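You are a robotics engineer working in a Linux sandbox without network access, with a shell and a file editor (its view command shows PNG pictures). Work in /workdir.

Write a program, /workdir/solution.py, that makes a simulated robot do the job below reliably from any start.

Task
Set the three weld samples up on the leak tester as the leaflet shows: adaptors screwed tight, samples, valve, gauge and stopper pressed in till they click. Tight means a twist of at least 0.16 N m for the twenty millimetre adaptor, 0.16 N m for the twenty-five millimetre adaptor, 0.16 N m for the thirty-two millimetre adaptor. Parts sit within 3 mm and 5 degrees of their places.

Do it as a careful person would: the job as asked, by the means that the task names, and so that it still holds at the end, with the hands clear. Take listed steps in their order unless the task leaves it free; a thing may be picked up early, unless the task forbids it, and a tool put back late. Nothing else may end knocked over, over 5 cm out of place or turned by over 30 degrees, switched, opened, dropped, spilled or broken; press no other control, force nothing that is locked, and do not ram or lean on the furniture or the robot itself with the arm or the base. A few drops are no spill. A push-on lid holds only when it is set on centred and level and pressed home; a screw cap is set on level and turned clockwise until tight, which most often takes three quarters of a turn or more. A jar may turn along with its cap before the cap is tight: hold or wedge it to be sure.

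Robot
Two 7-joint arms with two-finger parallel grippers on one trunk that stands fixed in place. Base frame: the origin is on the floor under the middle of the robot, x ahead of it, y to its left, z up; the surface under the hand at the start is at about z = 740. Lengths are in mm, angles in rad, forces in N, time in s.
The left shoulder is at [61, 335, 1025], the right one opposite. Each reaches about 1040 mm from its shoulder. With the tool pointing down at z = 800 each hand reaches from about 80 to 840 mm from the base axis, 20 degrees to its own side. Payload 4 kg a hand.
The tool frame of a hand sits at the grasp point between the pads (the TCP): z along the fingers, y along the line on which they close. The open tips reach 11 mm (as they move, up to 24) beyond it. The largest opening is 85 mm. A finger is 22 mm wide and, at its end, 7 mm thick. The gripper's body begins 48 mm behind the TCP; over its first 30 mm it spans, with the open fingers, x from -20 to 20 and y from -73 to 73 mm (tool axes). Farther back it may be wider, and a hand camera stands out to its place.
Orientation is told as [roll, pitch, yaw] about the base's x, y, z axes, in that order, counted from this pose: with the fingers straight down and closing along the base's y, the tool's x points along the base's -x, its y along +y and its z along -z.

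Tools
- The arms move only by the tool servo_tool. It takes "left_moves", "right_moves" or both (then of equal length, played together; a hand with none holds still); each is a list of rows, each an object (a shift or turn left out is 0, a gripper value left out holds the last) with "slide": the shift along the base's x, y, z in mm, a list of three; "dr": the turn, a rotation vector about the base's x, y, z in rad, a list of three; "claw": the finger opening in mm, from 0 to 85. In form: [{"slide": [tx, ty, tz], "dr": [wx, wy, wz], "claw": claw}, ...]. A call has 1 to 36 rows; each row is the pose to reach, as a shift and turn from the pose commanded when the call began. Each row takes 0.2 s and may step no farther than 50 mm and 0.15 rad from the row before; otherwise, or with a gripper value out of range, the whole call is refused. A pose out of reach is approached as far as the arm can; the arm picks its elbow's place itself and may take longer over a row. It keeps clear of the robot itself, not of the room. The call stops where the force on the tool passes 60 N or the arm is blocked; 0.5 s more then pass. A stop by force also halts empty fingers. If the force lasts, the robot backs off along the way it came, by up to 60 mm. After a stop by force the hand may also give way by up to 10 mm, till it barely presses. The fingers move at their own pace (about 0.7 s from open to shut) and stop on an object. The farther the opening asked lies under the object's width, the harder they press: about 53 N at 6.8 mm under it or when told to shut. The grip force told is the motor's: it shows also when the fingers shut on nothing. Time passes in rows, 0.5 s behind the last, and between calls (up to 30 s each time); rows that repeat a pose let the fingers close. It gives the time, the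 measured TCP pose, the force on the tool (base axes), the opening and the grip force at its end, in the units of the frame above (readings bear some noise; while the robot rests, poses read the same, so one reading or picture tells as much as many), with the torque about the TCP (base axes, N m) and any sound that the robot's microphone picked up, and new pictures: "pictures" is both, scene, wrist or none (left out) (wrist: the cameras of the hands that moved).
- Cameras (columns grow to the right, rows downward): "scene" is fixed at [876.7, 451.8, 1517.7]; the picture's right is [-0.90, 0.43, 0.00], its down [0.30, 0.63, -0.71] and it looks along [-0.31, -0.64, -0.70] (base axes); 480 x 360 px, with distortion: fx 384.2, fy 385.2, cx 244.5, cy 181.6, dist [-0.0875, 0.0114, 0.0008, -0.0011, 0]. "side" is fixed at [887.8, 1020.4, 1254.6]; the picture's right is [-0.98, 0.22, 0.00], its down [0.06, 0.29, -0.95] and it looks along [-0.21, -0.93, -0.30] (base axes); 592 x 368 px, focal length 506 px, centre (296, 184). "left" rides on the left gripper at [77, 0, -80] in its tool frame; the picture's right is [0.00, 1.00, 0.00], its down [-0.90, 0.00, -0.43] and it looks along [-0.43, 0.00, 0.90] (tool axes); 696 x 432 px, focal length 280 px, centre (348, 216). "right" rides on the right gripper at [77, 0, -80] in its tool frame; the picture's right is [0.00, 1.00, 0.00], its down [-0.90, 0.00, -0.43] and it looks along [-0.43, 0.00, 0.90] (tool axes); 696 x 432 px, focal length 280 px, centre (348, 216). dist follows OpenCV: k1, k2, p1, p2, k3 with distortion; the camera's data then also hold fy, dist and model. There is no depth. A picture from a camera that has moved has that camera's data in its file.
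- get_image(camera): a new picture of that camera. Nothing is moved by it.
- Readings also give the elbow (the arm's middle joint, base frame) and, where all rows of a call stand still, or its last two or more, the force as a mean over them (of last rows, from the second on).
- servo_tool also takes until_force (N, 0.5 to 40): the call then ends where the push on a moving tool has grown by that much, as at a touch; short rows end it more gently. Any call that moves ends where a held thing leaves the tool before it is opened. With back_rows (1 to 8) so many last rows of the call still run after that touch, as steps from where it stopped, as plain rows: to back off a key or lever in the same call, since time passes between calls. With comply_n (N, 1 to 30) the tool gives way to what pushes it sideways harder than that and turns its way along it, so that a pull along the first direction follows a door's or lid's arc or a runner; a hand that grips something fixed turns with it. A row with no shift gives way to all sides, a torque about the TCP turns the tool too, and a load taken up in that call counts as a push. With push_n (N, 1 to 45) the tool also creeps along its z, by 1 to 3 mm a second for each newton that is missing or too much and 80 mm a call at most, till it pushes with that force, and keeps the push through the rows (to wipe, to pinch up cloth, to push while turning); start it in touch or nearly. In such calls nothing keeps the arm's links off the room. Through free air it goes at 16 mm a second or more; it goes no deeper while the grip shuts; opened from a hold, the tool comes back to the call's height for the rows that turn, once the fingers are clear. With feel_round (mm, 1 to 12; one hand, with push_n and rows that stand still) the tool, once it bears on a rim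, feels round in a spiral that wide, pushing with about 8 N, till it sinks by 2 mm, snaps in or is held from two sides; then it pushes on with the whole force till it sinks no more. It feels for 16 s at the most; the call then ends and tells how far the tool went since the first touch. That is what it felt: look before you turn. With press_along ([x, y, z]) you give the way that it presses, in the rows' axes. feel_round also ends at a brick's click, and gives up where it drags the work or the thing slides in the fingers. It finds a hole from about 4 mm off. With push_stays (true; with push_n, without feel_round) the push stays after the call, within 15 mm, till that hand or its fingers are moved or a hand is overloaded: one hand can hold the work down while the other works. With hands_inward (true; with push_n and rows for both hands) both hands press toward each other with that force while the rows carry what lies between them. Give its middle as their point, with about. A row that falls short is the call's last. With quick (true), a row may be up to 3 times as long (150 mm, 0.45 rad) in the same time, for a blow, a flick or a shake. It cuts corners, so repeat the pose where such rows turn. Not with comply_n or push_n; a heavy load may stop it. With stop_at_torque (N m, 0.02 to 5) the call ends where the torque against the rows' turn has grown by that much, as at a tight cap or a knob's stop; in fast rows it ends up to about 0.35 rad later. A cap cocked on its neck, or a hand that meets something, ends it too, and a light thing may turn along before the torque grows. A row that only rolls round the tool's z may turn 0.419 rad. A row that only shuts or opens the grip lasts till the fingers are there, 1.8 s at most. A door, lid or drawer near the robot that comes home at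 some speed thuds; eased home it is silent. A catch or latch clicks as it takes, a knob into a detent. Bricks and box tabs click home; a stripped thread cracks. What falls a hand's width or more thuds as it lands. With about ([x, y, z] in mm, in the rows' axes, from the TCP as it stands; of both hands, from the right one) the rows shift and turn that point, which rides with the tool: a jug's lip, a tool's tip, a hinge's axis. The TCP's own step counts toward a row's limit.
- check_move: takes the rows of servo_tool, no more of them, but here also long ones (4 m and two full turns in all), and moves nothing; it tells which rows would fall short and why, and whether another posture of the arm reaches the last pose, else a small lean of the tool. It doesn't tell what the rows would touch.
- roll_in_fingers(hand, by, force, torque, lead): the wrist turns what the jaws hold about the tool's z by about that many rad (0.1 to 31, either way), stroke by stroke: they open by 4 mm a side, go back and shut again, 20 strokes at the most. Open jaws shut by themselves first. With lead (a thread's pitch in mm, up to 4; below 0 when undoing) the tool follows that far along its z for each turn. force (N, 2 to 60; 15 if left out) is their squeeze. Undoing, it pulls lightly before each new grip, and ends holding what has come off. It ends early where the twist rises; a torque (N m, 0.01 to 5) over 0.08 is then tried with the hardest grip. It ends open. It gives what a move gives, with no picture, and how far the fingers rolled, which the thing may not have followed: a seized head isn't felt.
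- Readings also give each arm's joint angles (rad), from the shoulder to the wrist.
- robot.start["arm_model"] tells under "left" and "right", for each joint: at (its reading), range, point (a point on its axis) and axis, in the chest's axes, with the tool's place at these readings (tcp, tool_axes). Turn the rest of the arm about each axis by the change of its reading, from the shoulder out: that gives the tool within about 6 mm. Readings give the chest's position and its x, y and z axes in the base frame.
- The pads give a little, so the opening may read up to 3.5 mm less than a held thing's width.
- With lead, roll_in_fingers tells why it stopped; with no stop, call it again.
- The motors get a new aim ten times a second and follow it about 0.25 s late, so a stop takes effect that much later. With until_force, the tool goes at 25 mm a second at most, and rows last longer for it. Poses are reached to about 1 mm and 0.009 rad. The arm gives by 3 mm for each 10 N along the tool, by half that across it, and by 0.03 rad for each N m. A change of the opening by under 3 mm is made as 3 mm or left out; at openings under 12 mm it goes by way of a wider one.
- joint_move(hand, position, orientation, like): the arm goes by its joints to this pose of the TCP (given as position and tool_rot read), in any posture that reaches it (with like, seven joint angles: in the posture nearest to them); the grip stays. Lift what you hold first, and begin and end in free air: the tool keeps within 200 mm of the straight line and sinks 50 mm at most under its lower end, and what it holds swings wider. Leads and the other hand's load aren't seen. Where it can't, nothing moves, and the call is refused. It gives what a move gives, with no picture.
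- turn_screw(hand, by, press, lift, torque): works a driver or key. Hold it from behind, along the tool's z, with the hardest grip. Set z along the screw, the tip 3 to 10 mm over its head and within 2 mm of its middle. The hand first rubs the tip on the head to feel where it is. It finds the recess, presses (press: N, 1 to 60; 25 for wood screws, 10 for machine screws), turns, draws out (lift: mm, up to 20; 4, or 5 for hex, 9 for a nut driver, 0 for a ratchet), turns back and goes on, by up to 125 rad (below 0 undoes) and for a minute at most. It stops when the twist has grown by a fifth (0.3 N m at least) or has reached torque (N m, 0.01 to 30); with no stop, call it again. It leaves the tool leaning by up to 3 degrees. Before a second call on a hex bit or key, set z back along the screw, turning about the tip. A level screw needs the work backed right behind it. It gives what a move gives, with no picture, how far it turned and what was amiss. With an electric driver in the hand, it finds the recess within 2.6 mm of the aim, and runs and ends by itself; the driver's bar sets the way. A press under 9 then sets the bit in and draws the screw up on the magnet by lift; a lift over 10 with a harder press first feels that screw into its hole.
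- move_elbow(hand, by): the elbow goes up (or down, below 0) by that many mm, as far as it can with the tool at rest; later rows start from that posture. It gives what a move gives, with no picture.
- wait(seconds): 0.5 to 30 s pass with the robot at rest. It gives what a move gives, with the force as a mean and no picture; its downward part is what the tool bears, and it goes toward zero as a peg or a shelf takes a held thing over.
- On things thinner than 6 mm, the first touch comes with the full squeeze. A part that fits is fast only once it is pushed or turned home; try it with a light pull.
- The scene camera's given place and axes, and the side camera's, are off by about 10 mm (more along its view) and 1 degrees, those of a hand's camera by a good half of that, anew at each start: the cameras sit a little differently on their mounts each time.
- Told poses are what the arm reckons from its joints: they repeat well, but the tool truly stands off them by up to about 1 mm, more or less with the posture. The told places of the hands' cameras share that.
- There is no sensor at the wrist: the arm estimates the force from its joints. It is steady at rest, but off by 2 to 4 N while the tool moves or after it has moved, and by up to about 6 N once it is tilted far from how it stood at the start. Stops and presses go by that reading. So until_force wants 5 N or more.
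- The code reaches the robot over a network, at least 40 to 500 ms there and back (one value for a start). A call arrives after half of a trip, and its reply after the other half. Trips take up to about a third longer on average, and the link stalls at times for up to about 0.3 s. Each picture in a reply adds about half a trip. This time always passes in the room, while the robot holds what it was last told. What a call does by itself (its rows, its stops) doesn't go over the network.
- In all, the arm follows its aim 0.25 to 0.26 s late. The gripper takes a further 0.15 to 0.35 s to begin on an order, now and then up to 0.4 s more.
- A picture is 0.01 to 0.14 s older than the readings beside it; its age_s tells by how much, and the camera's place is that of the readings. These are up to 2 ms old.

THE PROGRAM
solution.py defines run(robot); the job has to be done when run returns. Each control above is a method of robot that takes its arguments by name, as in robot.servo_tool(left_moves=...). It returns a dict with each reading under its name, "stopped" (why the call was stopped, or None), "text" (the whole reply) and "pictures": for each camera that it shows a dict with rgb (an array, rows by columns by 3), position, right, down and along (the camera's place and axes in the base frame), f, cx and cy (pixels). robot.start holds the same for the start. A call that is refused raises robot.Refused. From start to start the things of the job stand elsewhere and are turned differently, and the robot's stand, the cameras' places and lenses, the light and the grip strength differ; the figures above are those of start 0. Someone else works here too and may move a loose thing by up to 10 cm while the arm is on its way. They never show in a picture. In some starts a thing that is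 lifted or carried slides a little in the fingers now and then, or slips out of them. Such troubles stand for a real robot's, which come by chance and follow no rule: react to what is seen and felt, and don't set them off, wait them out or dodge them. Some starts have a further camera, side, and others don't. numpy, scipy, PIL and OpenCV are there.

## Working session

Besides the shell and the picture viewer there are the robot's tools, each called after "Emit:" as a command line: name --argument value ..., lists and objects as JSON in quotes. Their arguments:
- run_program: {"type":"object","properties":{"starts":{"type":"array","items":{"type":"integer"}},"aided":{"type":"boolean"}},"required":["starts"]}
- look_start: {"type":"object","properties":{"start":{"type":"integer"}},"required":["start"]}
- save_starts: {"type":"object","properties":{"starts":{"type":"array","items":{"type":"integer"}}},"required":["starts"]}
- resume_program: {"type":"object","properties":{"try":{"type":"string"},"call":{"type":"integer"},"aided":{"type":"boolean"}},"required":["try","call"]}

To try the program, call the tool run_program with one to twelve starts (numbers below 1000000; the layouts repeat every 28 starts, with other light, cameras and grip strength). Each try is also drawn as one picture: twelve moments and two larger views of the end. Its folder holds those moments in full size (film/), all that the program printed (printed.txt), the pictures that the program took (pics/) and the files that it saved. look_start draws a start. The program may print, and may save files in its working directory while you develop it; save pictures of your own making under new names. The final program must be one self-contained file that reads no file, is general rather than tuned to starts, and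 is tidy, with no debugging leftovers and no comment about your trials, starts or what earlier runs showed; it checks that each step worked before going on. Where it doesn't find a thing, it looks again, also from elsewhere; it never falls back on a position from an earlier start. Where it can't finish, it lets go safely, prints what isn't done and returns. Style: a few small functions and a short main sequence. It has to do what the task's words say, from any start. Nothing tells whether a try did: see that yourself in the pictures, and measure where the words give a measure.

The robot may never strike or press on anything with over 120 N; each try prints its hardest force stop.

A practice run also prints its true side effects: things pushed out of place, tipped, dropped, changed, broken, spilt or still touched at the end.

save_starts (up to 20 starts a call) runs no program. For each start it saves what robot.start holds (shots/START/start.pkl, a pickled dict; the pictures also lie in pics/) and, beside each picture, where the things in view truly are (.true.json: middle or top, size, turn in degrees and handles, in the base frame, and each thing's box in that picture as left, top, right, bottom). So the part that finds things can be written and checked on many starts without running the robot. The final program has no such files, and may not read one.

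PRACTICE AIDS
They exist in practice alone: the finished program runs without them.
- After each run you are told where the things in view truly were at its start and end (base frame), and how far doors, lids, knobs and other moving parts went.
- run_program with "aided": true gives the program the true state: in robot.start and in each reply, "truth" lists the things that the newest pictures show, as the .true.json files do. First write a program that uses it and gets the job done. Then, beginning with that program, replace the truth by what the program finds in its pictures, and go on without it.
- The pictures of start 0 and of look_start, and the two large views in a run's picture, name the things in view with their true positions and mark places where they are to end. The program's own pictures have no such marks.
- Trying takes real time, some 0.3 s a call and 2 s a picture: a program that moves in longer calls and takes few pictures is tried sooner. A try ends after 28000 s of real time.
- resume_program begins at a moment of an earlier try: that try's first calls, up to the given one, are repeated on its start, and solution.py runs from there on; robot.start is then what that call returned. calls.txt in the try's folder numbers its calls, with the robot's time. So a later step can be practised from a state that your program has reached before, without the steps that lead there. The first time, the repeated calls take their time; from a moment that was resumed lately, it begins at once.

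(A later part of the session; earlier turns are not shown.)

```bash
cd /workdir; cat src/d_arm.py src/g_job.py
```

```text
# ---------------------------------------------------------------- the arms

JOINT_MARGINS = np.array([[0.1, 2.0, 0.9, 0.2, 0.3, 2.17, 0.2], [0.1, 0.1, 0.9, 0.1, 0.3, 0.06, 0.2]])
READY = np.array([0.3, 0, 1.4, 0, 1.44])  # joints 2 to 6: elbow up, hand high and pointing down
LEVELS = TABLE_HEIGHT + np.array([0, 100, 130, 160, 200, 250, 330])


class Setback(Exception):
    """A step didn't go as planned."""


def glide(start, end, steps, long_way=0):
    """Poses on a straight line: the tool's axis swings the shortest way, and it rolls about it."""
    tilt = swing(start[:3, 2], end[:3, 2])
    rest = inv(frame(turn=tilt) @ start) @ end
    roll = np.arctan2(rest[1, 0], rest[0, 0])
    roll -= long_way * np.copysign(2 * PI, roll)
    share = np.linspace(0, 1, steps + 1)[1:]
    poses = spin(tilt, share) @ start @ spin(Z, share * roll)
    poses[:, :3, 3] = place_of(start) + np.outer(share, place_of(end) - place_of(start))
    return poses


def rows_between(start, end, long_way=0, step=45.0):
    """The glide between two poses, cut as finely as the servo's rows have to be."""
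    first = glide(start, end, 100, long_way)[0]
    steps = 100 * max(norm(place_of(first) - place_of(start)) / step, norm(turn_of(first @ inv(start))) / 0.13)
    return glide(start, end, int(steps) + 1, long_way)


class Link:
    """The robot, with its newest readings and the count of the clicks that it has heard."""

    def __init__(self, robot):
        self.robot, self.reading, self.clicks = robot, robot.start, 0

    def call(self, name, **arguments):
        try:
            self.reading = getattr(self.robot, name)(**arguments)
        except self.robot.Refused as refusal:
            raise Setback(f"{name} was refused: {refusal}")
        self.clicks += any(word in str(self.reading.get("heard")) for word in ("snap", "click"))
        return self.reading


class Arm:
    """One arm: its readings, its kinematics and its moves."""

    def __init__(self, link, side):
        self.link, self.side, self.calibrated = link, side, False
        self.model = {key: np.array(value) for key, value in link.robot.start["arm_model"][side].items()}
        self.chest, self.tool = frame(link.reading["chest position"]), frame(self.model["tcp"])
        self.chest[:3, :3] = np.transpose(link.reading["chest axes"])
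        self.tool[:3, :3] = self.model["tool_axes"].T
        joints = carry(self.chest, np.r_[self.model["point"][1::2], [self.model["tcp"]]])
        self.shoulder, self.lengths = joints[0], norm(np.diff(joints, axis=0), axis=1)
        self.low, self.high = self.model["range"].T + JOINT_MARGINS * [[1], [-1]]
        self.mount, self.aim, self.opening = Thing("camera mount", [], np.eye(4)), None, 85

    def read(self, name):
        return np.array(self.link.reading[f"{self.side}_{name}"], float)

    @property
    def pose(self):
        turn = Rotation.from_euler("xyz", self.read("tool_rot")).as_rotvec()
        return frame(self.read("position"), turn) @ spin(Y, PI)

    @property
    def angles(self):
        return self.read("joint angles")

    @property
    def gap(self):
        return float(np.clip(self.read("finger_gap"), 0, 85))

    @property
    def solids(self):
        points = self.forward(self.angles)[1]
        return [rod(points[k], points[k + 2], 55) for k in (1, 3)] + moved(self.pose, hand_solids(self.gap))

    def forward(self, angles):
        """The tool's pose, and each joint's point and axis, at these angles."""
        points, axes = self.model["point"], unit(self.model["axis"])
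        turns = frame(points, (angles - self.model["at"])[:, None] * axes) @ frame(-points)
        links = np.array(list(itertools.accumulate(turns, np.matmul, initial=self.chest))[1:])
        return links[-1] @ self.tool, carry(links, points[:, None])[:, 0], (links[:, :3, :3] @ axes[..., None])[..., 0]

    def strain(self, tools):
        """How awkward the tool poses are with the elbow up; infinite where they are out of reach."""
        (upper, fore, hand), fingers = self.lengths, tools[:, :3, 2]
        wrist = place_of(tools) - hand * fingers - self.shoulder
        far, along = norm(wrist, axis=1, keepdims=True), unit(wrist)
        ahead = np.clip((far ** 2 + upper ** 2 - fore ** 2) / (2 * far), 1 - upper, upper - 1)
        elbow = ahead * along + np.sqrt(upper ** 2 - ahead ** 2) * unit(Z - along * along[:, 2:])
        forearm, slack = wrist - elbow, upper + fore - far[:, 0]
        bend = norm(swing(forearm, fingers), axis=1)
        twist = norm(swing(np.cross(elbow, forearm), np.cross(forearm, fingers)), axis=1)
        stoop = np.sum(elbow[:, :2] * unit(wrist[:, :2]), 1)
        off_trunk = norm((self.shoulder + np.linspace(elbow, wrist, 4))[..., :2], axis=2).min(0)
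        excess = [1 - slack / 50, slack / 100 - 3.5, 2 * bend - 3.2, 1.5 - 3 * bend, twist - 1.7,
                  1 - stoop / 100, 4 - off_trunk / 60]
        possible = (slack > 8) & (slack < 470) & (bend > 0.25) & (bend < 1.95) & (twist < 2.5) & (off_trunk > 160)
        return np.where(possible, np.maximum(excess, 0).sum(0), np.inf)

    def follow(self, angles, path, obstacles, give=0.0):
        """The joint angles as the servo leads the tool along the path, as far as the arm gets.

        With give (0 to 1), so much of the margins is used up that plans leave for the real arm."""
        low, high = np.minimum(self.low, angles - 0.1) - 0.12 * give, np.maximum(self.high, angles + 0.1) + 0.12 * give
        (tool, points, axes), trace = self.forward(angles), []
        forearms = [np.linspace(points[3], points[5], 6)]
        for goal in path:
            jacobian = np.c_[np.cross(axes, place_of(tool) - points) / 1000, axes]
            error = np.r_[(place_of(goal) - place_of(tool)) / 1000, turn_of(goal @ inv(tool))]
            change = jacobian @ np.linalg.solve(jacobian.T @ jacobian + 2e-5 * np.eye(6), error)
            angles = angles + change
            if abs(change).max() > 0.7 or (angles < low).any() or (angles > high).any():
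                break
            tool, points, axes = self.forward(angles)
            trace.append(angles)
            forearms.append(np.linspace(points[3], points[5], 6))
        room = clearance(np.array(forearms), obstacles, 75)
        return trace[:np.cumprod(room[1:] > room[0] - 10 - 10 * give).sum()]

    def at_ease(self, angles):
        return bool((angles > self.low).all() and (angles < self.high).all())

    def route(self, start, angles, goal, obstacles, body, give=0.0):
        """The lowest free way for the body (points in the tool frame) and the last angles, or None."""
        for long_way in (0, 1):
            for level in LEVELS:
                up, over = (shift(Z, max(level - pose[2, 3], 0)) @ pose for pose in (start, goal))
                across = rows_between(up, over, long_way)
                if clearance(carry(glide(up, over, 2 * len(across), long_way), body), obstacles, 20).min() < 20:
                    continue
                path = np.r_[[start], rows_between(start, up), [up], across, [over], rows_between(over, goal)]
                trace = self.follow(angles, path, obstacles, give)
                if len(trace) == len(path) and (give or self.at_ease(trace[-1])):
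                    return path[1:], trace[-1]
                if not give:
                    break
        return None

    def skim(self, goal, obstacles, body):
        """A way to over the goal that rises only where the body has to, and the last angles; or None."""
        lifts = np.arange(0, 270, 10)
        for long_way in (0, 1):
            path = np.r_[[self.pose], rows_between(self.pose, goal, long_way, 20)]
            path[:, 2, 3], rows = min(path[0, 2, 3], goal[2, 3]), np.arange(len(path))
            tight = clearance(carry(shift(Z, lifts[:, None]) @ path, body), obstacles, 20) < 20
            ramps = (tight.T * lifts).max(1) + 10 - 20 * np.maximum(abs(rows - rows[:, None]) - 1, 0)
            path = shift(Z, ramps.max(1)) @ path
            path = np.r_[rows_between(self.pose, path[0], step=20), path[1:]]
            trace = self.follow(self.angles, path, obstacles)
            if not tight[-1].any() and len(trace) == len(path) and self.at_ease(trace[-1]):
                return path, trace[-1]
        return None

    def ready(self, roll):
        """The joint angles of the ready posture, about in the direction in which the hand is."""
        x, y, _ = place_of(self.pose) - self.shoulder
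        bearing = np.clip(np.arctan2(y, x), -0.6, 0.6) * self.model["axis"][0, 2]
        return np.r_[bearing, READY, np.clip(roll, -2.4, 2.4)]

    def way_back(self, obstacles, body):
        """A free way up and then straight in the joints to the ready posture, or None."""
        for lift, roll in grid([0, 40, 80, 140, 200], [0, -1.5, 1.5]):
            rise = rows_between(self.pose, shift(Z, lift) @ self.pose)
            lifted = [self.angles, *self.follow(self.angles, rise, obstacles)][-1]
            ready = self.ready(lifted[6] + roll)
            poses = [self.forward(angles)[0] for angles in np.linspace(lifted, ready, 12)]
            back = np.concatenate([rows_between(*pair) for pair in zip([rise[-1]] + poses[1:], poses[1:])])
            path = np.r_[rise, back]
            free = clearance(carry(back, body), obstacles).min() > 12
            if free and len(self.follow(self.angles, path, obstacles, give=1)) == len(path):
                return path
        return None

    def servo(self, rows, **options):
        aim, self.aim = self.aim, None
        reply = self.link.call("servo_tool", **{f"{self.side}_moves": rows}, **options)
        if not reply["stopped"] and "push_n" not in options:
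            self.aim = aim
        return reply

    def play(self, path, claw=None, **options):
        """Lead the tool along the path in one call, whose rows count from the pose last aimed at."""
        start, self.aim = self.pose if self.aim is None else self.aim, path[-1]
        fingers = {} if claw is None else {"claw": claw}
        return self.servo([{"slide": (place_of(pose) - place_of(start)).tolist(),
                            "dr": turn_of(pose @ inv(start)).tolist(), **fingers} for pose in path], **options)

    def move(self, goal, **options):
        return self.play(rows_between(self.pose, goal, step=40), **options)

    def run(self, path, claw=None):
        """Play a path through free air, and make sure that the tool gets to its end."""
        self.aim, self.opening = None, self.opening if claw is None else claw
        for piece in np.array_split(path, (len(path) + 19) // 20):
            stopped = self.play(piece, claw)["stopped"]
            if stopped or norm(place_of(self.pose) - place_of(piece[-1])) > 8:
                raise Setback(f"the {self.side} hand fell short: {stopped}")

    def raise_elbow(self):
        """Bring the elbow up; if the shoulder has swung over and the hand is high, swing it back."""
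        if abs(self.angles[2]) > 0.8:
            self.link.call("move_elbow", hand=self.side, by=150)
        if abs(self.angles[2]) > 1.8 and self.pose[2, 3] > TABLE_HEIGHT + 280:
            with suppress(Setback):
                self.link.call("joint_move", hand=self.side, position=self.read("position").tolist(),
                               orientation=self.read("tool_rot").tolist(), like=self.ready(self.angles[6]).tolist())


# ---------------------------------------------------------------- handling a part

DOWN = [0.0, 0.0, -1.0]
PITCH, THREAD = 2.0, 6.5  # an adaptor's lead per turn, and how far it travels till it is tight
FIRM = 0.3  # N m: the 0.16 that an adaptor needs, and what the reading may be off


def travel(cell, arm, goal, body, *without, claw=None):
    obstacles = cell.obstacles(*without) + cell.other(arm).solids
    for give in (0, 1):
        way = arm.route(arm.pose, arm.angles, goal, obstacles, body, give)
        if way:
            return arm.run(way[0], claw)
    raise Setback(f"the {arm.side} hand has no free way")


def apart(part, one, other):
    return norm(carry(one, part.skin) - carry(other, part.skin), axis=1).max()


def descend(arm, goal):
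    """Lower the hand toward the goal till it touches something; tell how far over the goal it stays."""
    for force in (6, 7):
        if arm.pose[2, 3] > goal[2, 3] + 1.5:
            arm.move(goal, until_force=force)
            show("descend", arm, goal)  # DEV
    return arm.pose[2, 3] - goal[2, 3]


def approach(cell, move):
    """Bring the open fingers over the part; if it lies loose, see from there where exactly."""
    arm, part, known = move.arm, move.part, move.part.pose
    travel(cell, arm, shift(Z, HOVER) @ known @ move.hold, move.grip.hand, claw=move.grip.opening)
    view = None if part.in_mouth else cell.photo(arm)
    if view and view.shows(carry(known, part.skin), cell.scenery(part)).mean() > 0.3:
        loose = (part, frame(part.middle), [5, 5, 0, 0, 0, 0.15])
        quality = fit([part], [view], cell.scenery(part), [loose], (16, 10, 6, 4, 3, 2))
        print("  again", round(quality, 2), round(apart(part, known, part.pose), 1), view.shows(carry(known, part.skin), cell.scenery(part)).mean().round(2))  # DEV
        keep("again", cell, arm, part, known)  # DEV
        if quality < 0.12 or apart(part, known, part.pose) > 12:
            raise Setback(f"the {part.name} isn't where it was")
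    arm.move(shift(Z, 35) @ part.pose @ move.hold)


def holding(move):
    return abs(move.arm.gap - move.grip.width) < 4


def shut(move):
    move.arm.servo([{"claw": move.grip.width - 8}])
    if not holding(move):
        raise Setback(f"the fingers don't hold the {move.part.name}")


def pick(cell, move):
    approach(cell, move)
    if descend(move.arm, move.part.pose @ move.hold) > 3:
        raise Setback(f"the fingers met something on their way to the {move.part.name}")
    shut(move)


def transport(cell, move, goal):
    """Carry a sample low all the way, for it rolls far if it falls; lift nothing high at the table's edge."""
    arm, body, obstacles = move.arm, laden(move), cell.obstacles(move.part) + cell.other(move.arm).solids
    rolls = isinstance(move.part, Sample)
    way = rolls and arm.skim(goal, obstacles, body)
    print("  skim", bool(way), way and (way[0][:, 2, 3] - arm.pose[2, 3]).round())  # DEV
    if way:
        return arm.run(np.r_[way[0], rows_between(way[0][-1], goal)])
    spot = carry(inv(cell.tester.pose), move.part.middle[None])[0, :2]
    for margin in (130, 100, 65) if rolls else (65,):
        inward = cell.tester.pose[:3, :2] @ (np.clip(spot, [margin - 225, margin - 385], 385 - margin) - spot)
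        way = norm(inward) > 10 and arm.skim(frame(inward) @ arm.pose, obstacles, body)
        if way and arm.route(way[0][-1], way[1], goal, obstacles, body):
            print("  drawn in", inward, (way[0][:, 2, 3] - arm.pose[2, 3]).round())  # DEV
            arm.run(way[0])
            break
    return travel(cell, arm, goal, body, move.part)


def take_to_goal(cell, move, height, set_down):
    """Carry the part to this height over its goal and set it down there; failing that, put it back."""
    arm, part, goal = move.arm, move.part, shift(Z, height) @ move.goal @ move.hold
    try:
        transport(cell, move, goal)
        if not holding(move):
            raise Setback(f"the {part.name} has slipped out of the fingers")
        set_down(move)
    except Setback:
        if holding(move):
            with suppress(Setback):
                travel(cell, arm, shift(Z, 25) @ part.pose @ move.hold, laden(move), part)
            descend(arm, shift(Z, TABLE_HEIGHT - arm.pose[2, 3]) @ arm.pose)
        raise


def let_go(cell):
    """Open the fingers, wider if they catch on something, and take the hand up and away."""
    arm = cell.arm
    for wider in (0, 12):
        if arm.gap < arm.opening + wider - 2:
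            arm.servo([{"claw": min(arm.opening + wider, 85)}])
        if arm.pose[2, 3] > TABLE_HEIGHT + 260 or not arm.move(shift(Z, 35) @ arm.pose, until_force=10)["stopped"]:
            break
        print("CAUGHT", arm.read("force"))  # DEV
    cell.withdraw(arm)


def enter(move):
    """Lower the part into its base's mouth, feeling for it if it comes down on the rim."""
    arm, goal = move.arm, move.goal @ move.hold
    if descend(arm, goal) > ENTERED:
        arm.servo([{}], push_n=10, press_along=DOWN, feel_round=5)
        show("feel", arm, goal)  # DEV
    x, y, z = place_of(arm.pose - goal)
    if z > ENTERED or np.hypot(x, y) > 5.5:
        arm.servo([{"slide": [0, 0, 20]}, {"slide": [0, 0, 40]}])
        raise Setback(f"the {move.part.name} doesn't go in")


def free_rows(cell, move, path):
    """How many rows of a path with the part in its base's mouth the arm can play."""
    arm = move.arm
    room = clearance(carry(path, move.grip.hand), cell.obstacles(move.part) + cell.other(arm).solids)
    free = path[:np.cumprod(np.isfinite(arm.strain(path)) & (room > 1.5)).sum()]
    trace = arm.follow(arm.angles, free, cell.obstacles())
    return max([row + 1 for row, joints in enumerate(trace) if arm.at_ease(joints)], default=1)


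def swivel(cell, move):
    """Turn the part to its goal without taking it out of its base's mouth; tell whether the arm could."""
    arm, axis = move.arm, move.part.seat
    short = turn_of(move.goal @ inv(move.part.pose))[2]
    for angle in (short, short - np.copysign(2 * PI, short)):
        path = axis @ spin(Z, np.linspace(0, angle, int(abs(angle) / 0.13) + 2)) @ inv(axis) @ arm.pose
        if free_rows(cell, move, path) == len(path):
            arm.run(path)
            show(f"swivelled {angle:.1f}", arm, move.goal @ move.hold)  # DEV
            return True
    return False


def stroke(cell, move, way, height, **options):
    """Turn the hand about the adaptor's axis as far as it can; tell how far it did."""
    arm, axis = move.arm, move.part.seat
    start = turn_of(inv(axis) @ arm.pose @ inv(move.hold))[2]
    angles = way * 0.14 * np.arange(0.5, 36)
    heights = np.maximum(height + np.minimum(angles, 0) * PITCH / (2 * PI), 0)
    path = axis @ spin(Z, start + angles) @ shift(Z, heights) @ move.hold
    arm.play(path[:free_rows(cell, move, path)], **options)
    return (way * (turn_of(inv(axis) @ arm.pose @ inv(move.hold))[2] - start) + 0.5) % (2 * PI) - 0.5


def tighten(move, idle):
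    """Twist on by a little, harder each time, and let go; gives the twist that the adaptor bore."""
    arm, axis, most = move.arm, move.part.seat, idle
    for angle in (0.06, 0.09, 0.12):
        if most - idle < 0.6:
            arm.move(axis @ spin(Z, -angle) @ inv(axis) @ arm.pose)
            most = max(most, arm.read("torque")[2])
    arm.servo([{"claw": move.grip.opening}])
    print("   twist", idle, most, arm.read("torque")[2], arm.link.reading.get("heard", ""))  # DEV
    return most - (idle + arm.read("torque")[2]) / 2


def screw(cell, move):
    """Turn the adaptor clockwise, stroke by stroke, till it is down and bears a firm twist.

    A twist that is only just firm is tried a second time."""
    arm, left, twists = move.arm, np.clip((move.arm.pose - move.goal @ move.hold)[2, 3], 0, THREAD), [0]
    for _ in range(25):
        idle, turned = arm.read("torque")[2], stroke(cell, move, -1, max(left, 0), stop_at_torque=0.45)
        left -= turned * PITCH / (2 * PI)
        show(f"turn {turned:.2f} {left:.1f}", arm, move.goal @ move.hold)  # DEV
        if left > (2 if arm.link.reading["stopped"] else -2):
            arm.servo([{"claw": move.grip.opening}])
        else:
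            twists.append(tighten(move, idle))
            if twists[-1] > 1.5 * FIRM or np.mean(twists[-2:]) > FIRM:
                return
        if left < -9:
            break
        stroke(cell, move, 1, max(left, 0))
        shut(move)
    raise Setback(f"the {move.part.name} doesn't get tight")


def push(arm, spot, forces, until_click=False):
    """Push down with one force after the other, keeping over the spot while the arm gives sideways."""
    clicks, aside, give = arm.link.clicks, np.zeros(3), np.zeros(3)
    for force in forces:
        rows = [{"slide": (share * (-give * force - aside)).tolist()} for share in (0.4, 0.7, 0.9, 1, 1, 1, 1)]
        stopped = arm.servo(rows, push_n=force, press_along=DOWN)["stopped"]
        show(f"push {force}", arm, spot)  # DEV
        if stopped or (until_click and arm.link.clicks > clicks):
            break
        aside = -give * force
        give = give + 0.7 * place_of(arm.pose - spot) * [1, 1, 0] / force


def wiggle(arm, force, width):
    """Rock the part under the finger tips in a spiral, out and in again, to free it if it is canted."""
    share = np.linspace(0, 1, 36)
    path = place_of(spin(Z, 6 * PI * share) @ shift(X, width * np.sin(PI * share)))
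    arm.servo([{"slide": point.tolist()} for point in path], push_n=force, press_along=DOWN)
    show(f"wiggle {force}", arm)  # DEV


def fit_part(cell, move):
    """Screw an adaptor on; set another part in its base's mouth, and seat it with a push."""
    part, clicks = move.part, cell.link.clicks
    pick(cell, move)
    if not part.in_mouth or (isinstance(part, Gauge) and not swivel(cell, move)):
        take_to_goal(cell, move, part.depth + 14, enter)
    part.pose = move.goal
    if isinstance(part, Adaptor):
        screw(cell, move)
        part.done = True
    elif not isinstance(part, Gauge) or move.goal[:3, 0] @ cell.tester.pose[:3, 0] < -0.99:
        push(move.arm, move.goal @ move.hold, (9, 16, 24, 32, 2) if part.ready else (9, 16, 2))
        show("seated", move.arm, move.goal @ move.hold)  # DEV
        part.done, part.ready = cell.link.clicks > clicks, True
    let_go(cell)


def press_part(cell, move):
    """Press the part down with the finger tips, ever harder, till it clicks."""
    arm, part, clicks = move.arm, move.part, cell.link.clicks
    part.ready, top = False, part.pose @ move.hold
    approach(cell, move)
    for width, force, shove in ((0, 0, 0), (5, 24, 3), (7, 32, 6)):
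        descend(arm, top)
        if width:
            push(arm, top, (10, 17, force))
            wiggle(arm, force, width)
        if cell.link.clicks == clicks:
            push(arm, top, (10, 17, 24, 31, 38, 45), until_click=True)
        if shove and cell.link.clicks == clicks:
            arm.servo([{"slide": [0, 0, -shove]}] * 3)
            show("shove", arm)  # DEV
        part.done, sunk = cell.link.clicks > clicks, top[2, 3] - arm.pose[2, 3]
        arm.servo([{"slide": [0, 0, 45]}])
        if part.done:
            return let_go(cell)
        if sunk > ENTERED:
            break
        if isinstance(part, Stopper) and sunk > 1.8:  # its ends look alike, but the wrong one goes in deeper
            part.pose = part.pose @ shift(Z, part.length - 3) @ spin(Y, PI)
            return let_go(cell)
        arm.move(shift(Z, 20) @ top)
    raise Setback(f"the {part.name} doesn't click")


def clear_part(cell, move):
    """Put the part down where it will be handier to take."""
    pick(cell, move)
    take_to_goal(cell, move, 20, lambda move: descend(move.arm, shift(Z, -3) @ move.goal @ move.hold))
    move.part.pose = move.goal
    let_go(cell)


def drag_part(cell, move):
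    """Drag the part along under the finger tips, and see where it has got to."""
    arm, part, way = move.arm, move.part, place_of(move.goal) - place_of(move.part.pose)
    approach(cell, move)
    descend(arm, shift(Z, -4) @ part.pose @ move.hold)
    arm.servo([{}] * 3, push_n=6, press_along=DOWN)
    rows = [{"slide": (share * way).tolist()} for share in np.linspace(0, 1, int(norm(way) / 3) + 1)]
    arm.servo(rows, push_n=6, press_along=DOWN)
    show(f"dragged {way}", arm, move.goal @ move.hold)  # DEV
    arm.move(shift(Z, 20) @ arm.pose)
    let_go(cell)
    cell.survey(arm)


# ---------------------------------------------------------------- the job

def attempt(cell, part, planner, action):
    """Do with the part what the planner finds, or change to the arm that it needs; tell whether either."""
    move = part.pose is not None and planner(cell, part)
    if move and move.arm is not cell.arm:
        cell.work_with(move.arm)
        if not move.arm.calibrated:
            cell.survey(move.arm)
    elif move:
        print(f"{cell.link.reading['t']:.0f}", action.__name__, part.name, move.arm.side, move.grip.width, round(move.cost, 1), np.degrees(np.arccos(-np.array([part.pose @ move.hold, move.goal @ move.hold])[:, 2, 2].clip(-1, 1))).round())  # DEV
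        tool = part.pose @ move.hold
        try:
            action(cell, move)
        except Setback:
            part.failures.append((move.arm, tool))
            raise
    return bool(move)


def shift_part(cell, part):
    """Take the part to a handier place, or else drag it; tell whether there was a way."""
    shifted = part.shifts < 12 and (attempt(cell, part, plan_clearing, clear_part)
                                    or attempt(cell, part, plan_dragging, drag_part))
    part.shifts += shifted
    return shifted


def make_room(cell):
    """Bring out the parts that the standing samples would shut in."""
    for part in cell.steps[1] + cell.steps[2]:
        while not part.done and part.pose is not None and shut_in(cell, part):
            if not shift_part(cell, part):
                break


def do_step(cell, step):
    for _ in range(25):
        waiting = [part for part in step if not part.done and part.base.done]
        if not waiting:
            return
        if not (any(attempt(cell, part, plan_pressing, press_part) for part in waiting)
                or any(attempt(cell, part, plan_fitting, fit_part) for part in waiting)
                or any(shift_part(cell, part) for part in waiting)):
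            break
    raise Setback("found no way to take the " + " or the ".join(part.name for part in waiting))


def work_round(cell):
    """Look the table over, and do the first step that isn't done; tell whether there was one."""
    cell.survey(cell.arm)
    if cell.lost:
        cell.survey(cell.other(cell.arm))
    for step in cell.steps:
        if not all(part.done for part in step):
            if step is cell.steps[1]:
                make_room(cell)
            do_step(cell, step)
            return True
    return False


def show(tag, arm, goal=None):  # DEV
    r = arm.link.reading  # DEV
    print(" ", tag, r["t"], place_of(arm.pose) - (0 if goal is None else place_of(goal)), "F", arm.read("force"), "T", arm.read("torque")[2], "gap", arm.gap, r[arm.side + "_grip_force"], (r["stopped"] or "")[17:50], r.get("heard", ""))  # DEV


def keep(tag, cell, arm, part, pose):  # DEV
    import pickle  # DEV
    pickle.dump((tag, cell.link.reading["t"], arm.side, cell.parts.index(part), pose, cell.tester.pose, cell.leaflet.pose, [p.pose for p in cell.parts], arm.mount.pose), open("kept.pkl", "ab"))  # DEV


def run(robot):
    cell, setbacks = Cell(robot), []
    for _ in range(24):
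        try:
            if not work_round(cell):
                return
        except Setback as setback:
            print(f"Setback at {cell.link.reading['t']:.0f} s: {setback}")
            setbacks.append(str(setback))
            with suppress(Setback):
                let_go(cell)
            if setbacks.count(setbacks[-1]) > 6:
                break
    print("Not done:", ", ".join(part.name for part in cell.parts if not part.done) or "the last look")
```

```bash
cd /workdir; cat src/e_cell.py src/f_plan.py; cat dev/tq.py; cat dev/t62.py
```

```text
# ---------------------------------------------------------------- the bench as it is known

SURVEY = np.array([[-80, -220, 0], [80, -220, 0], [50, 0, 0], [80, 220, 0], [-80, 220, 0], [-100, 0, 0]])
SAMPLE_TOPS = np.array([[0, -20, 165], [0, 20, 165]])
ALOFT = grid(range(-56, 57, 8), range(-160, 161, 8), range(24, 170, 8))  # on the tester and its samples
OPEN_HAND = skin(hand_solids(85), 22)
DEGREE = PI / 180


class Cell:
    """The robot at its bench, and what is known of the things there."""

    def __init__(self, robot):
        self.link = Link(robot)
        self.arms = [Arm(self.link, side) for side in ("left", "right")]
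        views = [View(robot.start["pictures"][name]) for name in ("scene", "left", "right")]
        self.tester, self.leaflet = Thing("tester", TESTER, guess_bench(views)), Thing("leaflet", LEAFLET)
        adaptors = [Adaptor(self.tester, *sizes) for sizes in ((32, 46), (25, 39), (20, 34))]
        samples = [Sample(*sizes) for sizes in zip(adaptors, (32, 25, 20), (90, 96, 84), (34, 33, 32))]
        tops = [Valve(samples[2]), Gauge(samples[1]), Stopper(samples[0])]
        self.parts = samples + adaptors + tops
        self.steps = [[step[1], step[0], step[2]] for step in (adaptors, samples, tops)]  # the middle one first
        self.arm = min(self.arms, key=lambda arm: norm(arm.shoulder - place_of(self.tester.pose)))
        self.parked, self.views, self.table_colour = None, [], {}

    def things(self, *without):
        things = [thing for thing in [self.tester] + self.parts if thing not in without]
        return moved(self.tester.pose, FITTINGS) + [solid for thing in things for solid in thing.solids]

    def scenery(self, *without):
        """What a camera may see."""
        return self.things(*without) + moved(self.tester.pose, TABLE) + self.leaflet.solids

    @property
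    def leaflet_room(self):
        return [] if self.leaflet.pose is None else moved(self.leaflet.pose, LEAFLET_ROOM)

    def obstacles(self, *without):
        """What the hands have to keep off, apart from each other; more so what is easily toppled."""
        berths = [solid._replace(half=solid.half + 5) for part in self.parts
                  if part not in without and part.wobbly for solid in part.solids]
        return self.things(*without) + berths + moved(self.tester.pose, ROOM) + self.leaflet_room + ROBOT

    def other(self, arm):
        return self.arms[arm is self.arms[0]]

    def change_cost(self, arm):
        return 0.0 if arm is self.arm else 0.5 if arm.calibrated else 1.0

    def wander(self, arm, goals, costs):
        """Take the open hand to the best of the goals, high over the table; tell whether it got there."""
        arm.raise_elbow()
        obstacles = self.obstacles() + moved(self.tester.pose, UNSEEN) + self.other(arm).solids
        costs = costs + arm.strain(goals) + 0.15 * norm(turn_of(goals @ inv(arm.pose)), axis=1)
        costs[clearance(carry(goals, OPEN_HAND), obstacles, 25) < 25] = np.inf
        for goal in goals[cheapest(costs, 30)]:
            way = arm.route(arm.pose, arm.angles, goal, obstacles, OPEN_HAND)
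            if way:
                arm.run(way[0], 85)
                return True
        return False

    def withdraw(self, arm):
        """Take the empty hand back from the work, with the elbow up."""
        path = arm.way_back(self.obstacles() + self.other(arm).solids, skin(hand_solids(arm.gap), 15))
        if path is not None:
            arm.run(path)
        else: print("NO WAY BACK", arm.angles)  # DEV
        arm.raise_elbow()

    def park(self, arm):
        """Take the hand out to its own side."""
        far, bearing, roll = grid([280, 330, 380], [0.2, 0.45, 0.7], circle(8)).T
        spots = frame(arm.shoulder + 50 * Z) @ spin(Z, np.sign(arm.shoulder[1]) * bearing) @ shift(X, far)
        if not self.wander(arm, spots @ spin(Z, roll) @ spin(Y, PI), -2 * bearing - far / 100):
            raise Setback(f"the {arm.side} hand has no way aside")

    def work_with(self, arm):
        if self.parked is not self.other(arm):
            self.park(self.other(arm))
        self.arm, self.parked = arm, self.other(arm)

    def photo(self, arm):
        view = View(arm.servo([{}], pictures="wrist")["pictures"][arm.side], arm)
        spots = carry(self.tester.pose, grid(range(-220, 100, 12), range(-365, 370, 12), [0]))
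        spots = spots[view.shows(spots, self.things())]
        if len(spots) > 20:
            self.table_colour[arm] = np.median(sample(view.rgb, view.project(spots)), 0)
        view.learn_colours(self.table_colour.get(arm, np.full(3, 128)))
        return view

    def look(self, arm, targets, distance, earlier=()):
        """Pictures of the targets, each from a side that the others don't have."""
        views, (tilt, side, roll) = [], grid([0.05, 0.3, 0.55, 0.8], circle(10), circle(8)).T
        for target in targets:
            cameras = frame(target) @ spin(Z, side) @ spin(Y, PI - tilt) @ spin(Z, roll) @ shift(Z, -distance)
            goals = cameras @ inv(CAMERA)
            costs = np.where(goals[:, 2, 2] < -0.5, 0.5 * tilt, np.inf)
            for view in [*earlier, *views]:
                costs += 0.6 * np.exp(-(norm(turn_of(cameras @ inv(view.told)), axis=1) / 0.8) ** 2)
                costs += 0.6 * np.exp(-(norm(place_of(cameras) - place_of(view.told), axis=1) / 120) ** 2)
            if self.wander(arm, goals, costs):
                views.append(self.photo(arm))
        return views

    def calibrate(self, arm, views):
        """Fit the tester, the leaflet and the way the arm's camera sits on its mount to the views."""
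        tester, leaflet, others = self.tester, self.leaflet, self.things(self.tester)
        mount = (arm.mount, np.eye(4), [4, 4, 8] + 3 * [DEGREE / 2])
        if leaflet.pose is None:
            fit([tester], views, [], [(tester, tester.pose, [20, 20, 0, 0, 0, 8 * DEGREE])], (25, 20, 12, 8))
        fit([tester], views, others, [(tester, tester.pose, [10, 10, 0, 0, 0, 3 * DEGREE]), mount], (12, 8, 6, 4, 3))
        leaflet.pose = tester.pose @ shift(X, 212)
        loose = (leaflet, leaflet.pose, [25, 40, 0, 0, 0, 5 * DEGREE])
        fit([leaflet], views, self.things(), [loose], (40, 30, 20, 12, 8, 4, 2))
        bench = Thing("bench", TESTER + TABLE, tester.pose)
        loose = (bench, bench.pose, [3, 3, 0.1, 0, 0, DEGREE])
        quality = fit([bench], views, others + leaflet.solids, [loose, mount], (4, 3, 2, 2))
        tester.pose, arm.calibrated = bench.pose, quality > 0.3
        print("calibrated", arm.side, len(views), round(quality, 2))  # DEV
        if not arm.calibrated:
            raise Setback("the tester isn't where it seemed to be")

    def table_cells(self):
        """Places on the table, and on what is fixed to it."""
        cells = grid(range(-235, 330, 5), range(-395, 400, 5), [0])
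        share = np.minimum(cast(1e5 * Z, cells, TESTER[:1] + FITTINGS)[0], 1)
        return carry(self.tester.pose, cells + np.outer(1e5 * (1 - share), Z))

    def confirm(self, part):
        """See whether a fitted part is still home."""
        part.centre(0)
        home = part.pose
        quality = fit([part], self.views, self.scenery(part), [(part, home, [1, 1, 1, 0, 0, 0])], (4, 3, 2))
        print("  seen", part.name, round(quality, 2), place_of(part.pose) - place_of(home))  # DEV
        part.pose, part.done = home, quality > 0.12 and part.pose[2, 3] - home[2, 3] < 2.3

    @property
    def lost(self):
        return [part for part in self.parts if part.pose is None]

    def find(self, parts, slanting=False):
        """Search the views for the parts: at rest on a flat top, or else slanting against something."""
        cells = np.r_[self.table_cells(), carry(self.tester.pose, ALOFT)] if slanting else self.table_cells()
        for part in parts:
            quality = search(part, self.views, self.scenery(part), part.slants if slanting else part.rests, cells)
            print("  found", part.name, round(quality, 2), None if part.pose is None else part.middle)  # DEV
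            if quality < 0.18:
                part.pose = None
            elif part.in_mouth:
                part.centre(max(part.pose[2, 3] - part.seat[2, 3], 0))

    def look_round(self, arm, distance):
        """New pictures of the table, and of the samples' tops once the samples stand."""
        views = self.look(arm, carry(self.tester.pose, SURVEY), distance, self.views)
        if any(part.done for part in self.steps[1]):
            views += self.look(arm, carry(self.tester.pose, SAMPLE_TOPS), distance - 120, self.views[-2:])
        return views

    def survey(self, arm):
        """Look the whole table over, and again from elsewhere if a part isn't found."""
        self.work_with(arm)
        self.views = self.look_round(arm, 420)
        if len(self.views) < 3:
            raise Setback(f"the {arm.side} hand can't look the table over")
        self.calibrate(arm, self.views)
        for part in itertools.chain(*reversed(self.steps)):
            if part.done and not any(other.done and other.base is part for other in self.parts):
                self.confirm(part)
        self.find([part for part in self.parts if not part.done])
        if self.lost:
            self.views += self.look_round(arm, 360)
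            self.find(self.lost)
            self.find(self.lost, slanting=True)


# ---------------------------------------------------------------- planning a part's move

HOVER = 55.0
Move = namedtuple("Move", "cost arm part grip hold goal")


def tilt_cost(downward, steepest=1.65):
    tilt = np.arccos(np.clip(downward, -1, 1))
    return np.where(tilt < steepest, 0.5 * tilt ** 2, np.inf)


def rate(cell, part, grip, poses, holds, costs):
    """Add to the costs (one for each arm) how awkward it is to hold the part so at these poses.

    Gives the indices of the best ones that leave the hand free to come and go, and their costs."""
    obstacles, tools = cell.obstacles(part), poses @ holds
    costs = costs + np.transpose([arm.strain(tools) for arm in cell.arms])
    index, tightness = np.arange(len(tools)), np.zeros(len(tools))
    for thinning, count in ((13, 15000), (1, 700)):
        index = index[cheapest(costs[index].min(1) + tightness[index], count)]
        if len(index):
            fingers = clearance(carry(tools[index], grip.fingers[::thinning]), obstacles, 7)
            body = clearance(carry(tools[index], grip.body[::thinning]), obstacles, 25)
            lifted = inv(poses[index]) @ shift(Z, np.array([[6], [16], [30]])) @ tools[index]
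            own = clearance(carry(lifted, grip.open_pads[::thinning]), part.shape).min(0)
            tightness[index] = (7 - fingers) / 8 + (25 - body) / 30
            index = index[(fingers > 1.5) & (body > 6) & (own > 1.5)]
    return index, costs[index] + tightness[index, None]


def pair_up(cell, part, grip, goals, holds, costs):
    """The moves that leave the hand free at their goals, of those that do so at their start."""
    index, costs = rate(cell, part, grip, goals, holds, costs + [cell.change_cost(arm) for arm in cell.arms])
    return [Move(cost, arm, part, grip, holds[row], goals[row])
            for row, both in zip(index, costs) for arm, cost in zip(cell.arms, both) if cost < np.inf]


def moves(cell, part, goals, goal_costs, steepest=1.65):
    """The moves by which the part can be taken to one of the goals."""
    for grip in part.grips if len(goals) else ():
        fingers = grip.holds[:, :3, 2]
        placing = goal_costs + tilt_cost(-fingers @ goals[:, 2, :3].T, steepest)
        picking = grip.costs + tilt_cost(-fingers @ part.pose[2, :3], 1.1) + placing.min(1)
        poses = np.broadcast_to(part.pose, grip.holds.shape)
        picks, costs = rate(cell, part, grip, poses, grip.holds, picking[:, None])
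        rows, ends = np.nonzero(np.isfinite(placing[picks]))
        extra = placing[picks[rows], ends] - placing.min(1)[picks[rows]]
        yield from pair_up(cell, part, grip, goals[ends], grip.holds[picks[rows]], costs[rows] + extra[:, None])


def laden(move):
    """Points on the hand and the part that it holds, in the tool frame."""
    return np.r_[move.grip.hand, carry(inv(move.hold), move.part.skin[::7])]


def handicap(move):
    """How often a move much like this one has gone wrong with the part."""
    axes = (move.part.pose @ move.hold)[:3, :3]
    return sum(arm is move.arm and np.sum(axes * tool[:3, :3]) > 2.7 for arm, tool in move.part.failures)


def choose(cell, options):
    """The best of the moves for which the arm has a way, or None."""
    failed = set()
    for move in sorted(options, key=lambda move: move.cost + 0.7 * handicap(move)):
        arm, pick, place = move.arm, move.part.pose @ move.hold, move.goal @ move.hold
        coming, going = ((arm, *np.round(pose[:3] * [2.5, 2.5, 2.5, 0.01]).flat) for pose in (pick, place))
        if coming in failed or going in failed or len(failed) > 40:
            continue
        parked = cell.other(arm).solids if arm is cell.arm else []
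        way = arm.route(arm.pose, arm.angles, shift(Z, HOVER) @ pick, cell.obstacles() + parked, move.grip.hand)
        if way and arm.route(pick, way[1], place, cell.obstacles(move.part) + parked, laden(move)):
            return move
        failed.add(going if way else coming)
    return None


def plan_fitting(cell, part):
    """The best move of the part straight to its seat; the gauge's dial should look to the front."""
    heading = turn_of(cell.tester.pose)[2]
    askew = circle(24) - PI
    costs = (askew != 0) * (1.5 + 0.2 * abs(askew)) * isinstance(part, Gauge)
    goals = part.seat @ spin(Z, heading + PI + askew)
    return choose(cell, moves(cell, part, goals, costs, 0.3 if isinstance(part, Adaptor) else 1.65))


def lowest(tools, points):
    """The height of the lowest of the tool's points at each of the tool poses."""
    return (tools[:, 2, :3] @ points.T).min(1) + tools[:, 2, 3]


def handy_hold(grip, attitude):
    """The hold by which a part that rests so on a bare table is best taken and stood up."""
    tools, fingers = attitude @ grip.holds, grip.holds[:, :3, 2]
    costs = grip.costs + tilt_cost(-tools[:, 2, 2]) + tilt_cost(-fingers[:, 2]) + abs(tools[:, 2, 1])
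    free = (lowest(tools, grip.fingers) > 3) & (lowest(tools, grip.body) > 10)
    return grip.holds[np.argmin(np.where(free, costs, np.inf))]


def plan_clearing(cell, part):
    """The best move of the part to another free place, from where it will be handy to take."""
    standing, _, lying = part.rests
    squat, upright = isinstance(part, (Adaptor, Stopper)), part.pose[2, 2] > 0.9
    attitudes = [(standing, 0)] if squat or upright else []
    overs = [] if upright else circle(8 if part.pose[2, 2] < -0.9 else 2)
    attitudes += [(lying @ spin(Z, over), 3 * squat) for over in overs]
    u, v, heading = grid(range(-190, -60, 20), range(-330, 340, 20), circle(12)).T
    spots, grip = frame(np.c_[u, v, 0 * u], np.outer(heading, Z)), part.grips[0]
    options = []
    for attitude, cost in attitudes:
        outline, poses = carry(spots @ attitude, part.skin[::15]), cell.tester.pose @ spots @ attitude
        room = clearance(carry(poses, part.skin[::15]), cell.things(), 40)
        usable = (room > 8) & (outline[..., 0] > -205).all(1) & (abs(outline[..., 1]) < 365).all(1)
        costs = np.where(usable, cost + (40 - room) / 25 + np.hypot(u, v) / 400, np.inf)
        holds = np.broadcast_to(handy_hold(grip, attitude), poses.shape)
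        index, costs = rate(cell, part, grip, poses, holds, costs[:, None])
        best = cheapest(costs.min(1), 200)[::2]
        options += moves(cell, part, poses[index[best]], costs.min(1)[best])
    return choose(cell, options)


def free_shifts(cell, part):
    """The shifts of the part along the table that run into nothing, and how much room each gains."""
    shifts = np.multiply.outer(np.arange(0, 65, 5), spin(Z, circle(16))[:, :3, 0])
    points = carry(frame(shifts) @ part.pose, part.skin[::3])
    u, v, _ = carry(inv(cell.tester.pose), part.middle + shifts).transpose(2, 0, 1)
    rooms = np.array([clearance(points, cell.things(part)), clearance(points, cell.leaflet_room),
                      np.minimum(np.minimum(u + 225, 385 - abs(v)), 45)])
    least = np.minimum(rooms[:, 0, 0], [2, 6, 45]) - 1
    free = np.cumprod((rooms > least[:, None, None]).all(0), 0) > 0
    return shifts[2:][free[2:]], (rooms - rooms[:, :1]).sum(0)[2:][free[2:]]


def handy_shifts(cell, part):
    """The best free shifts and their costs: those that let the fingers get round it, then the roomy ones."""
    (shifts, gains), grip = free_shifts(cell, part), part.grips[0]
    tools = part.pose @ grip.holds
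    costs = grip.costs + tilt_cost(-tools[:, 2, 2], 1.1)
    heights = lowest(tools, np.r_[grip.fingers, grip.body]) - cell.tester.pose[2, 3]
    usable = np.flatnonzero(np.isfinite(costs) & (heights > 2))
    ends, rows = pairs(range(len(shifts)), usable[::len(usable) // 400 + 1])
    costs = costs[rows] + norm(shifts[ends], axis=1) / 80
    index, costs = rate(cell, part, grip, frame(shifts[ends]) @ part.pose, grip.holds[rows], costs[:, None])
    best = np.where(gains > 8, 30 - gains / 5, np.inf)
    np.minimum.at(best, ends[index], costs.min(1))
    return shifts[cheapest(best, 60)], best[cheapest(best, 60)]


def touches(part, gap, rolls=(0,)):
    """Tool poses with the finger tips on top of the part: flat, or leaning on their lower edge."""
    side, lean, roll = grid(circle(36), np.arange(-8, 9) * 0.15, rolls).T
    points, top = carry(part.pose, part.skin), place_of(part.pose @ shift(Z, part.grips[0].middle))
    top[2] = points[norm((points - top)[:, :2], axis=1) < 26, 2].max()
    on_edge = spin(Y, PI + lean) @ shift(X, np.where(roll, 6.5, 11) * np.sign(lean))
    return frame(top) @ spin(Z, side) @ on_edge @ spin(Z, roll) @ shift(Z, -finger_reach(gap))


def plan_pressing(cell, part):
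    """The best way to set the finger tips on a part that is ready to be pressed home."""
    if not (part.ready and part.in_mouth):
        return None
    tools = touches(part, part.crown)
    poses, costs = np.broadcast_to(part.pose, tools.shape), 10 * tilt_cost(-tools[:, 2:3, 2], 0.8)
    return choose(cell, pair_up(cell, part, Fingers(part.crown, 0), poses, inv(part.pose) @ tools, costs))


def plan_dragging(cell, part):
    """The best drag of the part under the finger tips toward a place where it can be taken.

    As far as a round part rolls, the tips have to go twice as far; they soon run off it.
    A standing part is touched at its trailing edge, or it would tip."""
    axis, upright = part.pose[:3, 2], abs(part.pose[2, 2]) > 0.7
    tips, tools, (shifts, costs) = Fingers(0, 0), touches(part, 0, (0, PI / 2)), handy_shifts(cell, part)
    across = unit(np.cross(axis, Z)) * (not upright and not isinstance(part, Gauge))
    shifts = shifts / np.maximum(abs(shifts @ across) / 18, 1)[:, None]
    ends, rows = pairs(range(len(shifts)), range(len(tools)))
    rolled = np.outer(shifts[ends] @ across, across)
    behind = unit(shifts[ends]) * (part.crown / 2 + 5) if upright else rolled / 2
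    holds = inv(part.pose) @ frame(-behind) @ tools[rows]
    closing = tools[rows, :3, 1]
    costs = costs[ends] + 3 * tilt_cost(-tools[rows, 2, 2]) + abs(closing[:, 2]) + abs(np.sum(rolled * closing, 1)) / 30
    index, costs = rate(cell, part, tips, np.broadcast_to(part.pose, holds.shape), holds, costs[:, None])
    goals = frame((shifts[ends] + rolled)[index]) @ part.pose
    return choose(cell, pair_up(cell, part, tips, goals, holds[index], costs))


def shut_in(cell, part):
    """Whether the part couldn't be fitted once those of its own step and the steps before are in."""
    poses = [other.pose for other in cell.parts]
    for step in cell.steps:
        for other in step:
            other.pose = other.pose if other is part or other.done else other.seat
        if part in step:
            break
    move = plan_fitting(cell, part)
    for other, pose in zip(cell.parts, poses):
        other.pose = pose
    return move is None


from data import *
L=load('/workdir/runs/'+sys.argv[1]+'/log.pkl'); lo,hi=(float(x) for x in sys.argv[2:4]); key=sys.argv[4]
for k,(n,kw,r) in enumerate(L):
    h='left' if 'left_moves' in kw or kw.get('hand')=='left' else 'right'
    t=truth(r).get(key,{})
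    if lo<=r['t']<=hi: print(k,r['t'],len(kw.get(h+'_moves',[])),[a[:6] for a in kw if 'moves' not in a],np.array(r[h+'_position']),'j7 %.2f'%r[h+'_joint angles'][6],np.array(r[h+'_force']),np.array(r[h+'_torque']),r[h+'_finger_gap'],(r['stopped'] or '')[11:17],r.get('heard',''),np.array(t.get('centre',[])),t.get('yaw',''),t.get('tilt',''))
"""how often is there a skim for samples, and how does it run"""
import bed as B
from bed import *
import re
src=open('t18.py').read()
old=B.act
def act(cell,m):
    arm,part=m.arm,m.part
    if m.grip in part.grips and not part.in_mouth:
        keep=dict(cell.link.reading); pick=part.pose@m.hold
        w=arm.route(arm.pose,arm.angles,shift(Z,HOVER)@pick,cell.obstacles(),m.grip.hand)
        tr=arm.follow(w[1],np.r_[rows_between(shift(Z,HOVER)@pick,pick),[pick]],[]); cell.setarm(arm,pick,tr[-1])
        fitting=m.goal[2,3]>745 and abs(m.goal[2,2])>.99 and norm(place_of(m.goal)-place_of(part.seat))<3
        goal=shift(Z,part.depth+14 if fitting else 20)@m.goal@m.hold
        log=[]; run=arm.run
        def spy(path,claw=None):
            full=np.r_[[arm.pose],path]
            d=norm(np.diff(place_of(full),axis=0),axis=1).max(); a=norm(turn_of(full[1:]@inv(full[:-1])),axis=1).max()
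            assert d<48 and a<0.145,(d,a)
            log.append(path); run(path,claw)
        arm.run=spy; t=time.time()
        try: transport(cell,m,goal); ok='ok'
        except Setback as e: ok='SETBACK'
        arm.run=run
        if log:
            path=np.concatenate(log); pts=carry(path@inv(m.hold),part.skin[::5]); low=pts[...,2].min(1)-740
            mid=carry(inv(cell.tester.pose),pts.mean(1)); edge=np.minimum(mid[:,0]+225,385-abs(mid[:,1]))
            fine=np.concatenate([glide(a,b,3) for a,b in zip(log[0][2:-2],log[0][3:-1])]) if len(log[0])>6 else log[0][-1:]
            room=clearance(carry(fine,laden(m)),cell.obstacles(part)).min()
            sk=isinstance(part,Sample) and len(log)==1 and norm(np.diff(place_of(path[:-2]),axis=0),axis=1).max()<30
            print(cur[0],cell.key[part],'fit' if fitting else 'clr',ok,'SKIM' if sk else 'IN' if len(log)==2 else 'up','rows',len(path),'edge0 %.0f'%edge[0],'edge@low>50 %.0f'%(edge[low>50].min() if (low>50).any() else 999),'safe %.0f'%(edge-0.7*low).min(),'maxlow %.0f room %.0f %.1fs'%(low.max(),room,time.time()-t),flush=True)
        else: print(cur[0],cell.key[part],ok)
        cell.link.reading=keep
    old(cell,m)
cur=[0]
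exec(src.replace('from bed import *','').replace('cell=bed(s);','cur[0]=s; cell=bed(s);').replace("    print(out,f'{(time.time()-t):.0f}s',flush=True)",''))
```

```bash
cd /workdir; ls runs | tail -15; cat runs/040_start3003/dev.txt | tail -70
```

```text
035_start3021
035_start3023
036_start3019
037_start3019
038_start3019
040_start3003
040_start3012
040_start3013
040_start3014
040_start3015
040_start3019
040_start3024
040_start3025
040_start3026
040_start3027
  dragged [23.28 27.64  0.  ] 1627.2 [-1.31 -3.11 -9.2 ] F [-2.7 -3.5  6.1] T 0.03 gap 0.0 46.5  
calibrated right 8 0.51
  seen gauge 0.25 [ 0.97  2.11 -0.85]
  seen stopper 0.44 [-1.62 -0.55 -1.42]
  seen 20 mm sample 0.54 [-0.99 -1.25 -0.77]
  found valve 0.42 [791.66  30.26 754.88]
1691 drag_part valve right 0 4.0 [34. 34.]
  again 0.34 2.5 0.31
  descend 1704.1 [-0.3   0.16 -0.29] F [ 0.5 -0.5 -0.7] T -0.06 gap 0.0 46.7  
  dragged [-15.04 -32.74   0.  ] 1708.9 [ 0.22 -1.11 -6.69] F [-0.1 -0.9  1.9] T 0.09 gap 0.0 46.1  
calibrated right 8 0.52
  seen gauge 0.2 [ 0.83  0.75 -0.43]
  seen stopper 0.44 [-1.57 -1.28  0.12]
  seen 20 mm sample 0.48 [-0.83 -2.09  0.36]
  found valve 0.38 [784.81  12.05 754.87]
1766 drag_part valve right 0 4.4 [34. 34.]
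  again 0.32 1.6 0.38
  descend 1781.6 [ 0.53  0.07 -0.58] F [ 0.4 -0.2 -0.2] T -0.08 gap 0.0 46.3  
  dragged [21.53 29.45  0.  ] 1786.3 [ 0.99  2.71 -4.18] F [-0.3 -0.5  6.2] T 0.1 gap 0.0 47.9  
calibrated right 8 0.59
  seen gauge 0.26 [ 0.4   2.77 -0.64]
  seen stopper 0.39 [-1.79 -0.35 -1.14]
  seen 20 mm sample 0.56 [-1.48 -0.62 -0.86]
  found valve 0.41 [796.4   32.85 754.83]
1847 drag_part valve right 0 4.3 [43. 43.]
  again 0.29 2.9 0.32
  descend 1860.8 [0.15 0.12 0.14] F [ 1.3 -1.3 -0.7] T 0.05 gap 0.0 46.1  
  dragged [21.13 29.88  0.  ] 1865.6 [  0.45   0.01 -20.76] F [-0.8 -3.   2.8] T -0.2 gap 0.0 46.4  
calibrated right 8 0.57
  seen gauge 0.21 [1.04 1.13 0.04]
  seen stopper 0.42 [-2.03 -1.18  0.37]
  seen 20 mm sample 0.53 [-1.38 -1.62 -0.05]
  found valve 0.42 [820.91  74.26 754.83]
1926 drag_part valve left 0 3.6 [26. 26.]
  again 0.42 3.7 1.0
  descend 1942.1 [ 0.2  -0.43  2.35] F [0.4 1.5 5.6] T 0.14 gap 0.0 46.6  
  descend 1943.1 [ 0.2  -0.43  2.35] F [1.  1.  6.2] T 0.16 gap 0.0 46.6  
  dragged [ 5.36 18.84  0.  ] 1946.6 [ 2.24  2.54 -1.05] F [-1.4 -0.8  5.5] T 0.11 gap 0.0 46.5  
calibrated left 8 0.51
  seen gauge 0.22 [ 1.8   2.25 -0.16]
  seen stopper 0.41 [-0.04 -0.21 -0.86]
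  seen 20 mm sample 0.51 [ 1.25 -0.4  -0.74]
  found valve 0.42 [827.36  91.19 754.83]
2024 clear_part valve left 29 3.5 [32. 32.]
  again 0.3 1.7 1.0
  descend 2036.9 [-0.19 -0.01 -0.16] F [1.  0.7 3.3] T 0.05 gap 36.8 0.1  
  skim False False
  descend 2046.5 [ 0.66 -0.18  4.04] F [1.1 0.  2.7] T 0.19 gap 28.7 45.3 (left hand): the force on the too 
  descend 2047.5 [0.56 0.02 4.04] F [0.7 0.8 8.5] T 0.18 gap 28.7 45.3  
2055 fit_part valve left 30 1.7 [29. 60.]
  again 0.25 1.6 1.0
  descend 2062.6 [ 0.44 -0.38 -0.33] F [-0.3  0.6  2.2] T 0.31 gap 37.7 0.1  
  skim False False
  descend 2075.1 [0.69 0.57 5.  ] F [ 2.3 -0.2  2.7] T -0.03 gap 29.6 34.9 (left hand): the force on the too 
  descend 2076.1 [ 0.99 -0.13  4.9 ] F [3.4 2.  6.4] T 0.1 gap 29.6 35.0  
  push 9 2078.3 [ 0.89 -0.13  3.4 ] F [4.  0.7 7.6] T 0.27 gap 29.6 35.0  
  push 16 2080.5 [ 0.39 -0.13  1.4 ] F [ 3.4  1.4 14.8] T 0.35 gap 29.6 34.8  
  push 2 2082.7 [ 0.59 -0.33  1.5 ] F [ 7.6 -1.9  1.1] T 0.33 gap 29.6 35.0  
  seated 2082.7 [ 0.59 -0.33  1.5 ] F [ 7.6 -1.9  1.1] T 0.33 gap 29.6 35.0  
2091 press_part valve left 19.0 0.4 [17. 17.]
  descend 2099.4 [0.49 0.61 2.91] F [-0.3  0.6  4.9] T 0.32 gap 19.7 0.4  
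  descend 2100.4 [0.59 0.71 2.91] F [-0.1  0.4  4.9] T 0.34 gap 19.7 1.0  
  push 10 2102.6 [0.79 0.41 2.91] F [-0.5  0.6 10.3] T 0.33 gap 19.7 0.9  
  push 17 2105.3 [2.09 0.21 2.11] F [ 1.5  2.3 15.3] T 0.06 gap 17.1 0.7  
  push 24 2107.5 [ 1.29  1.11 -1.19] F [ 0.5  3.8 23.5] T 0.1 gap 17.7 2.1  snap
calibrated left 8 0.55
  seen gauge 0.13 [ 1.06  1.6  -0.13]
  seen valve 0.43 [-0.6  -0.47 -1.18]
  seen stopper 0.46 [-0.22  0.45 -1.38]
real 2112 cpu 153 15:37:59
```

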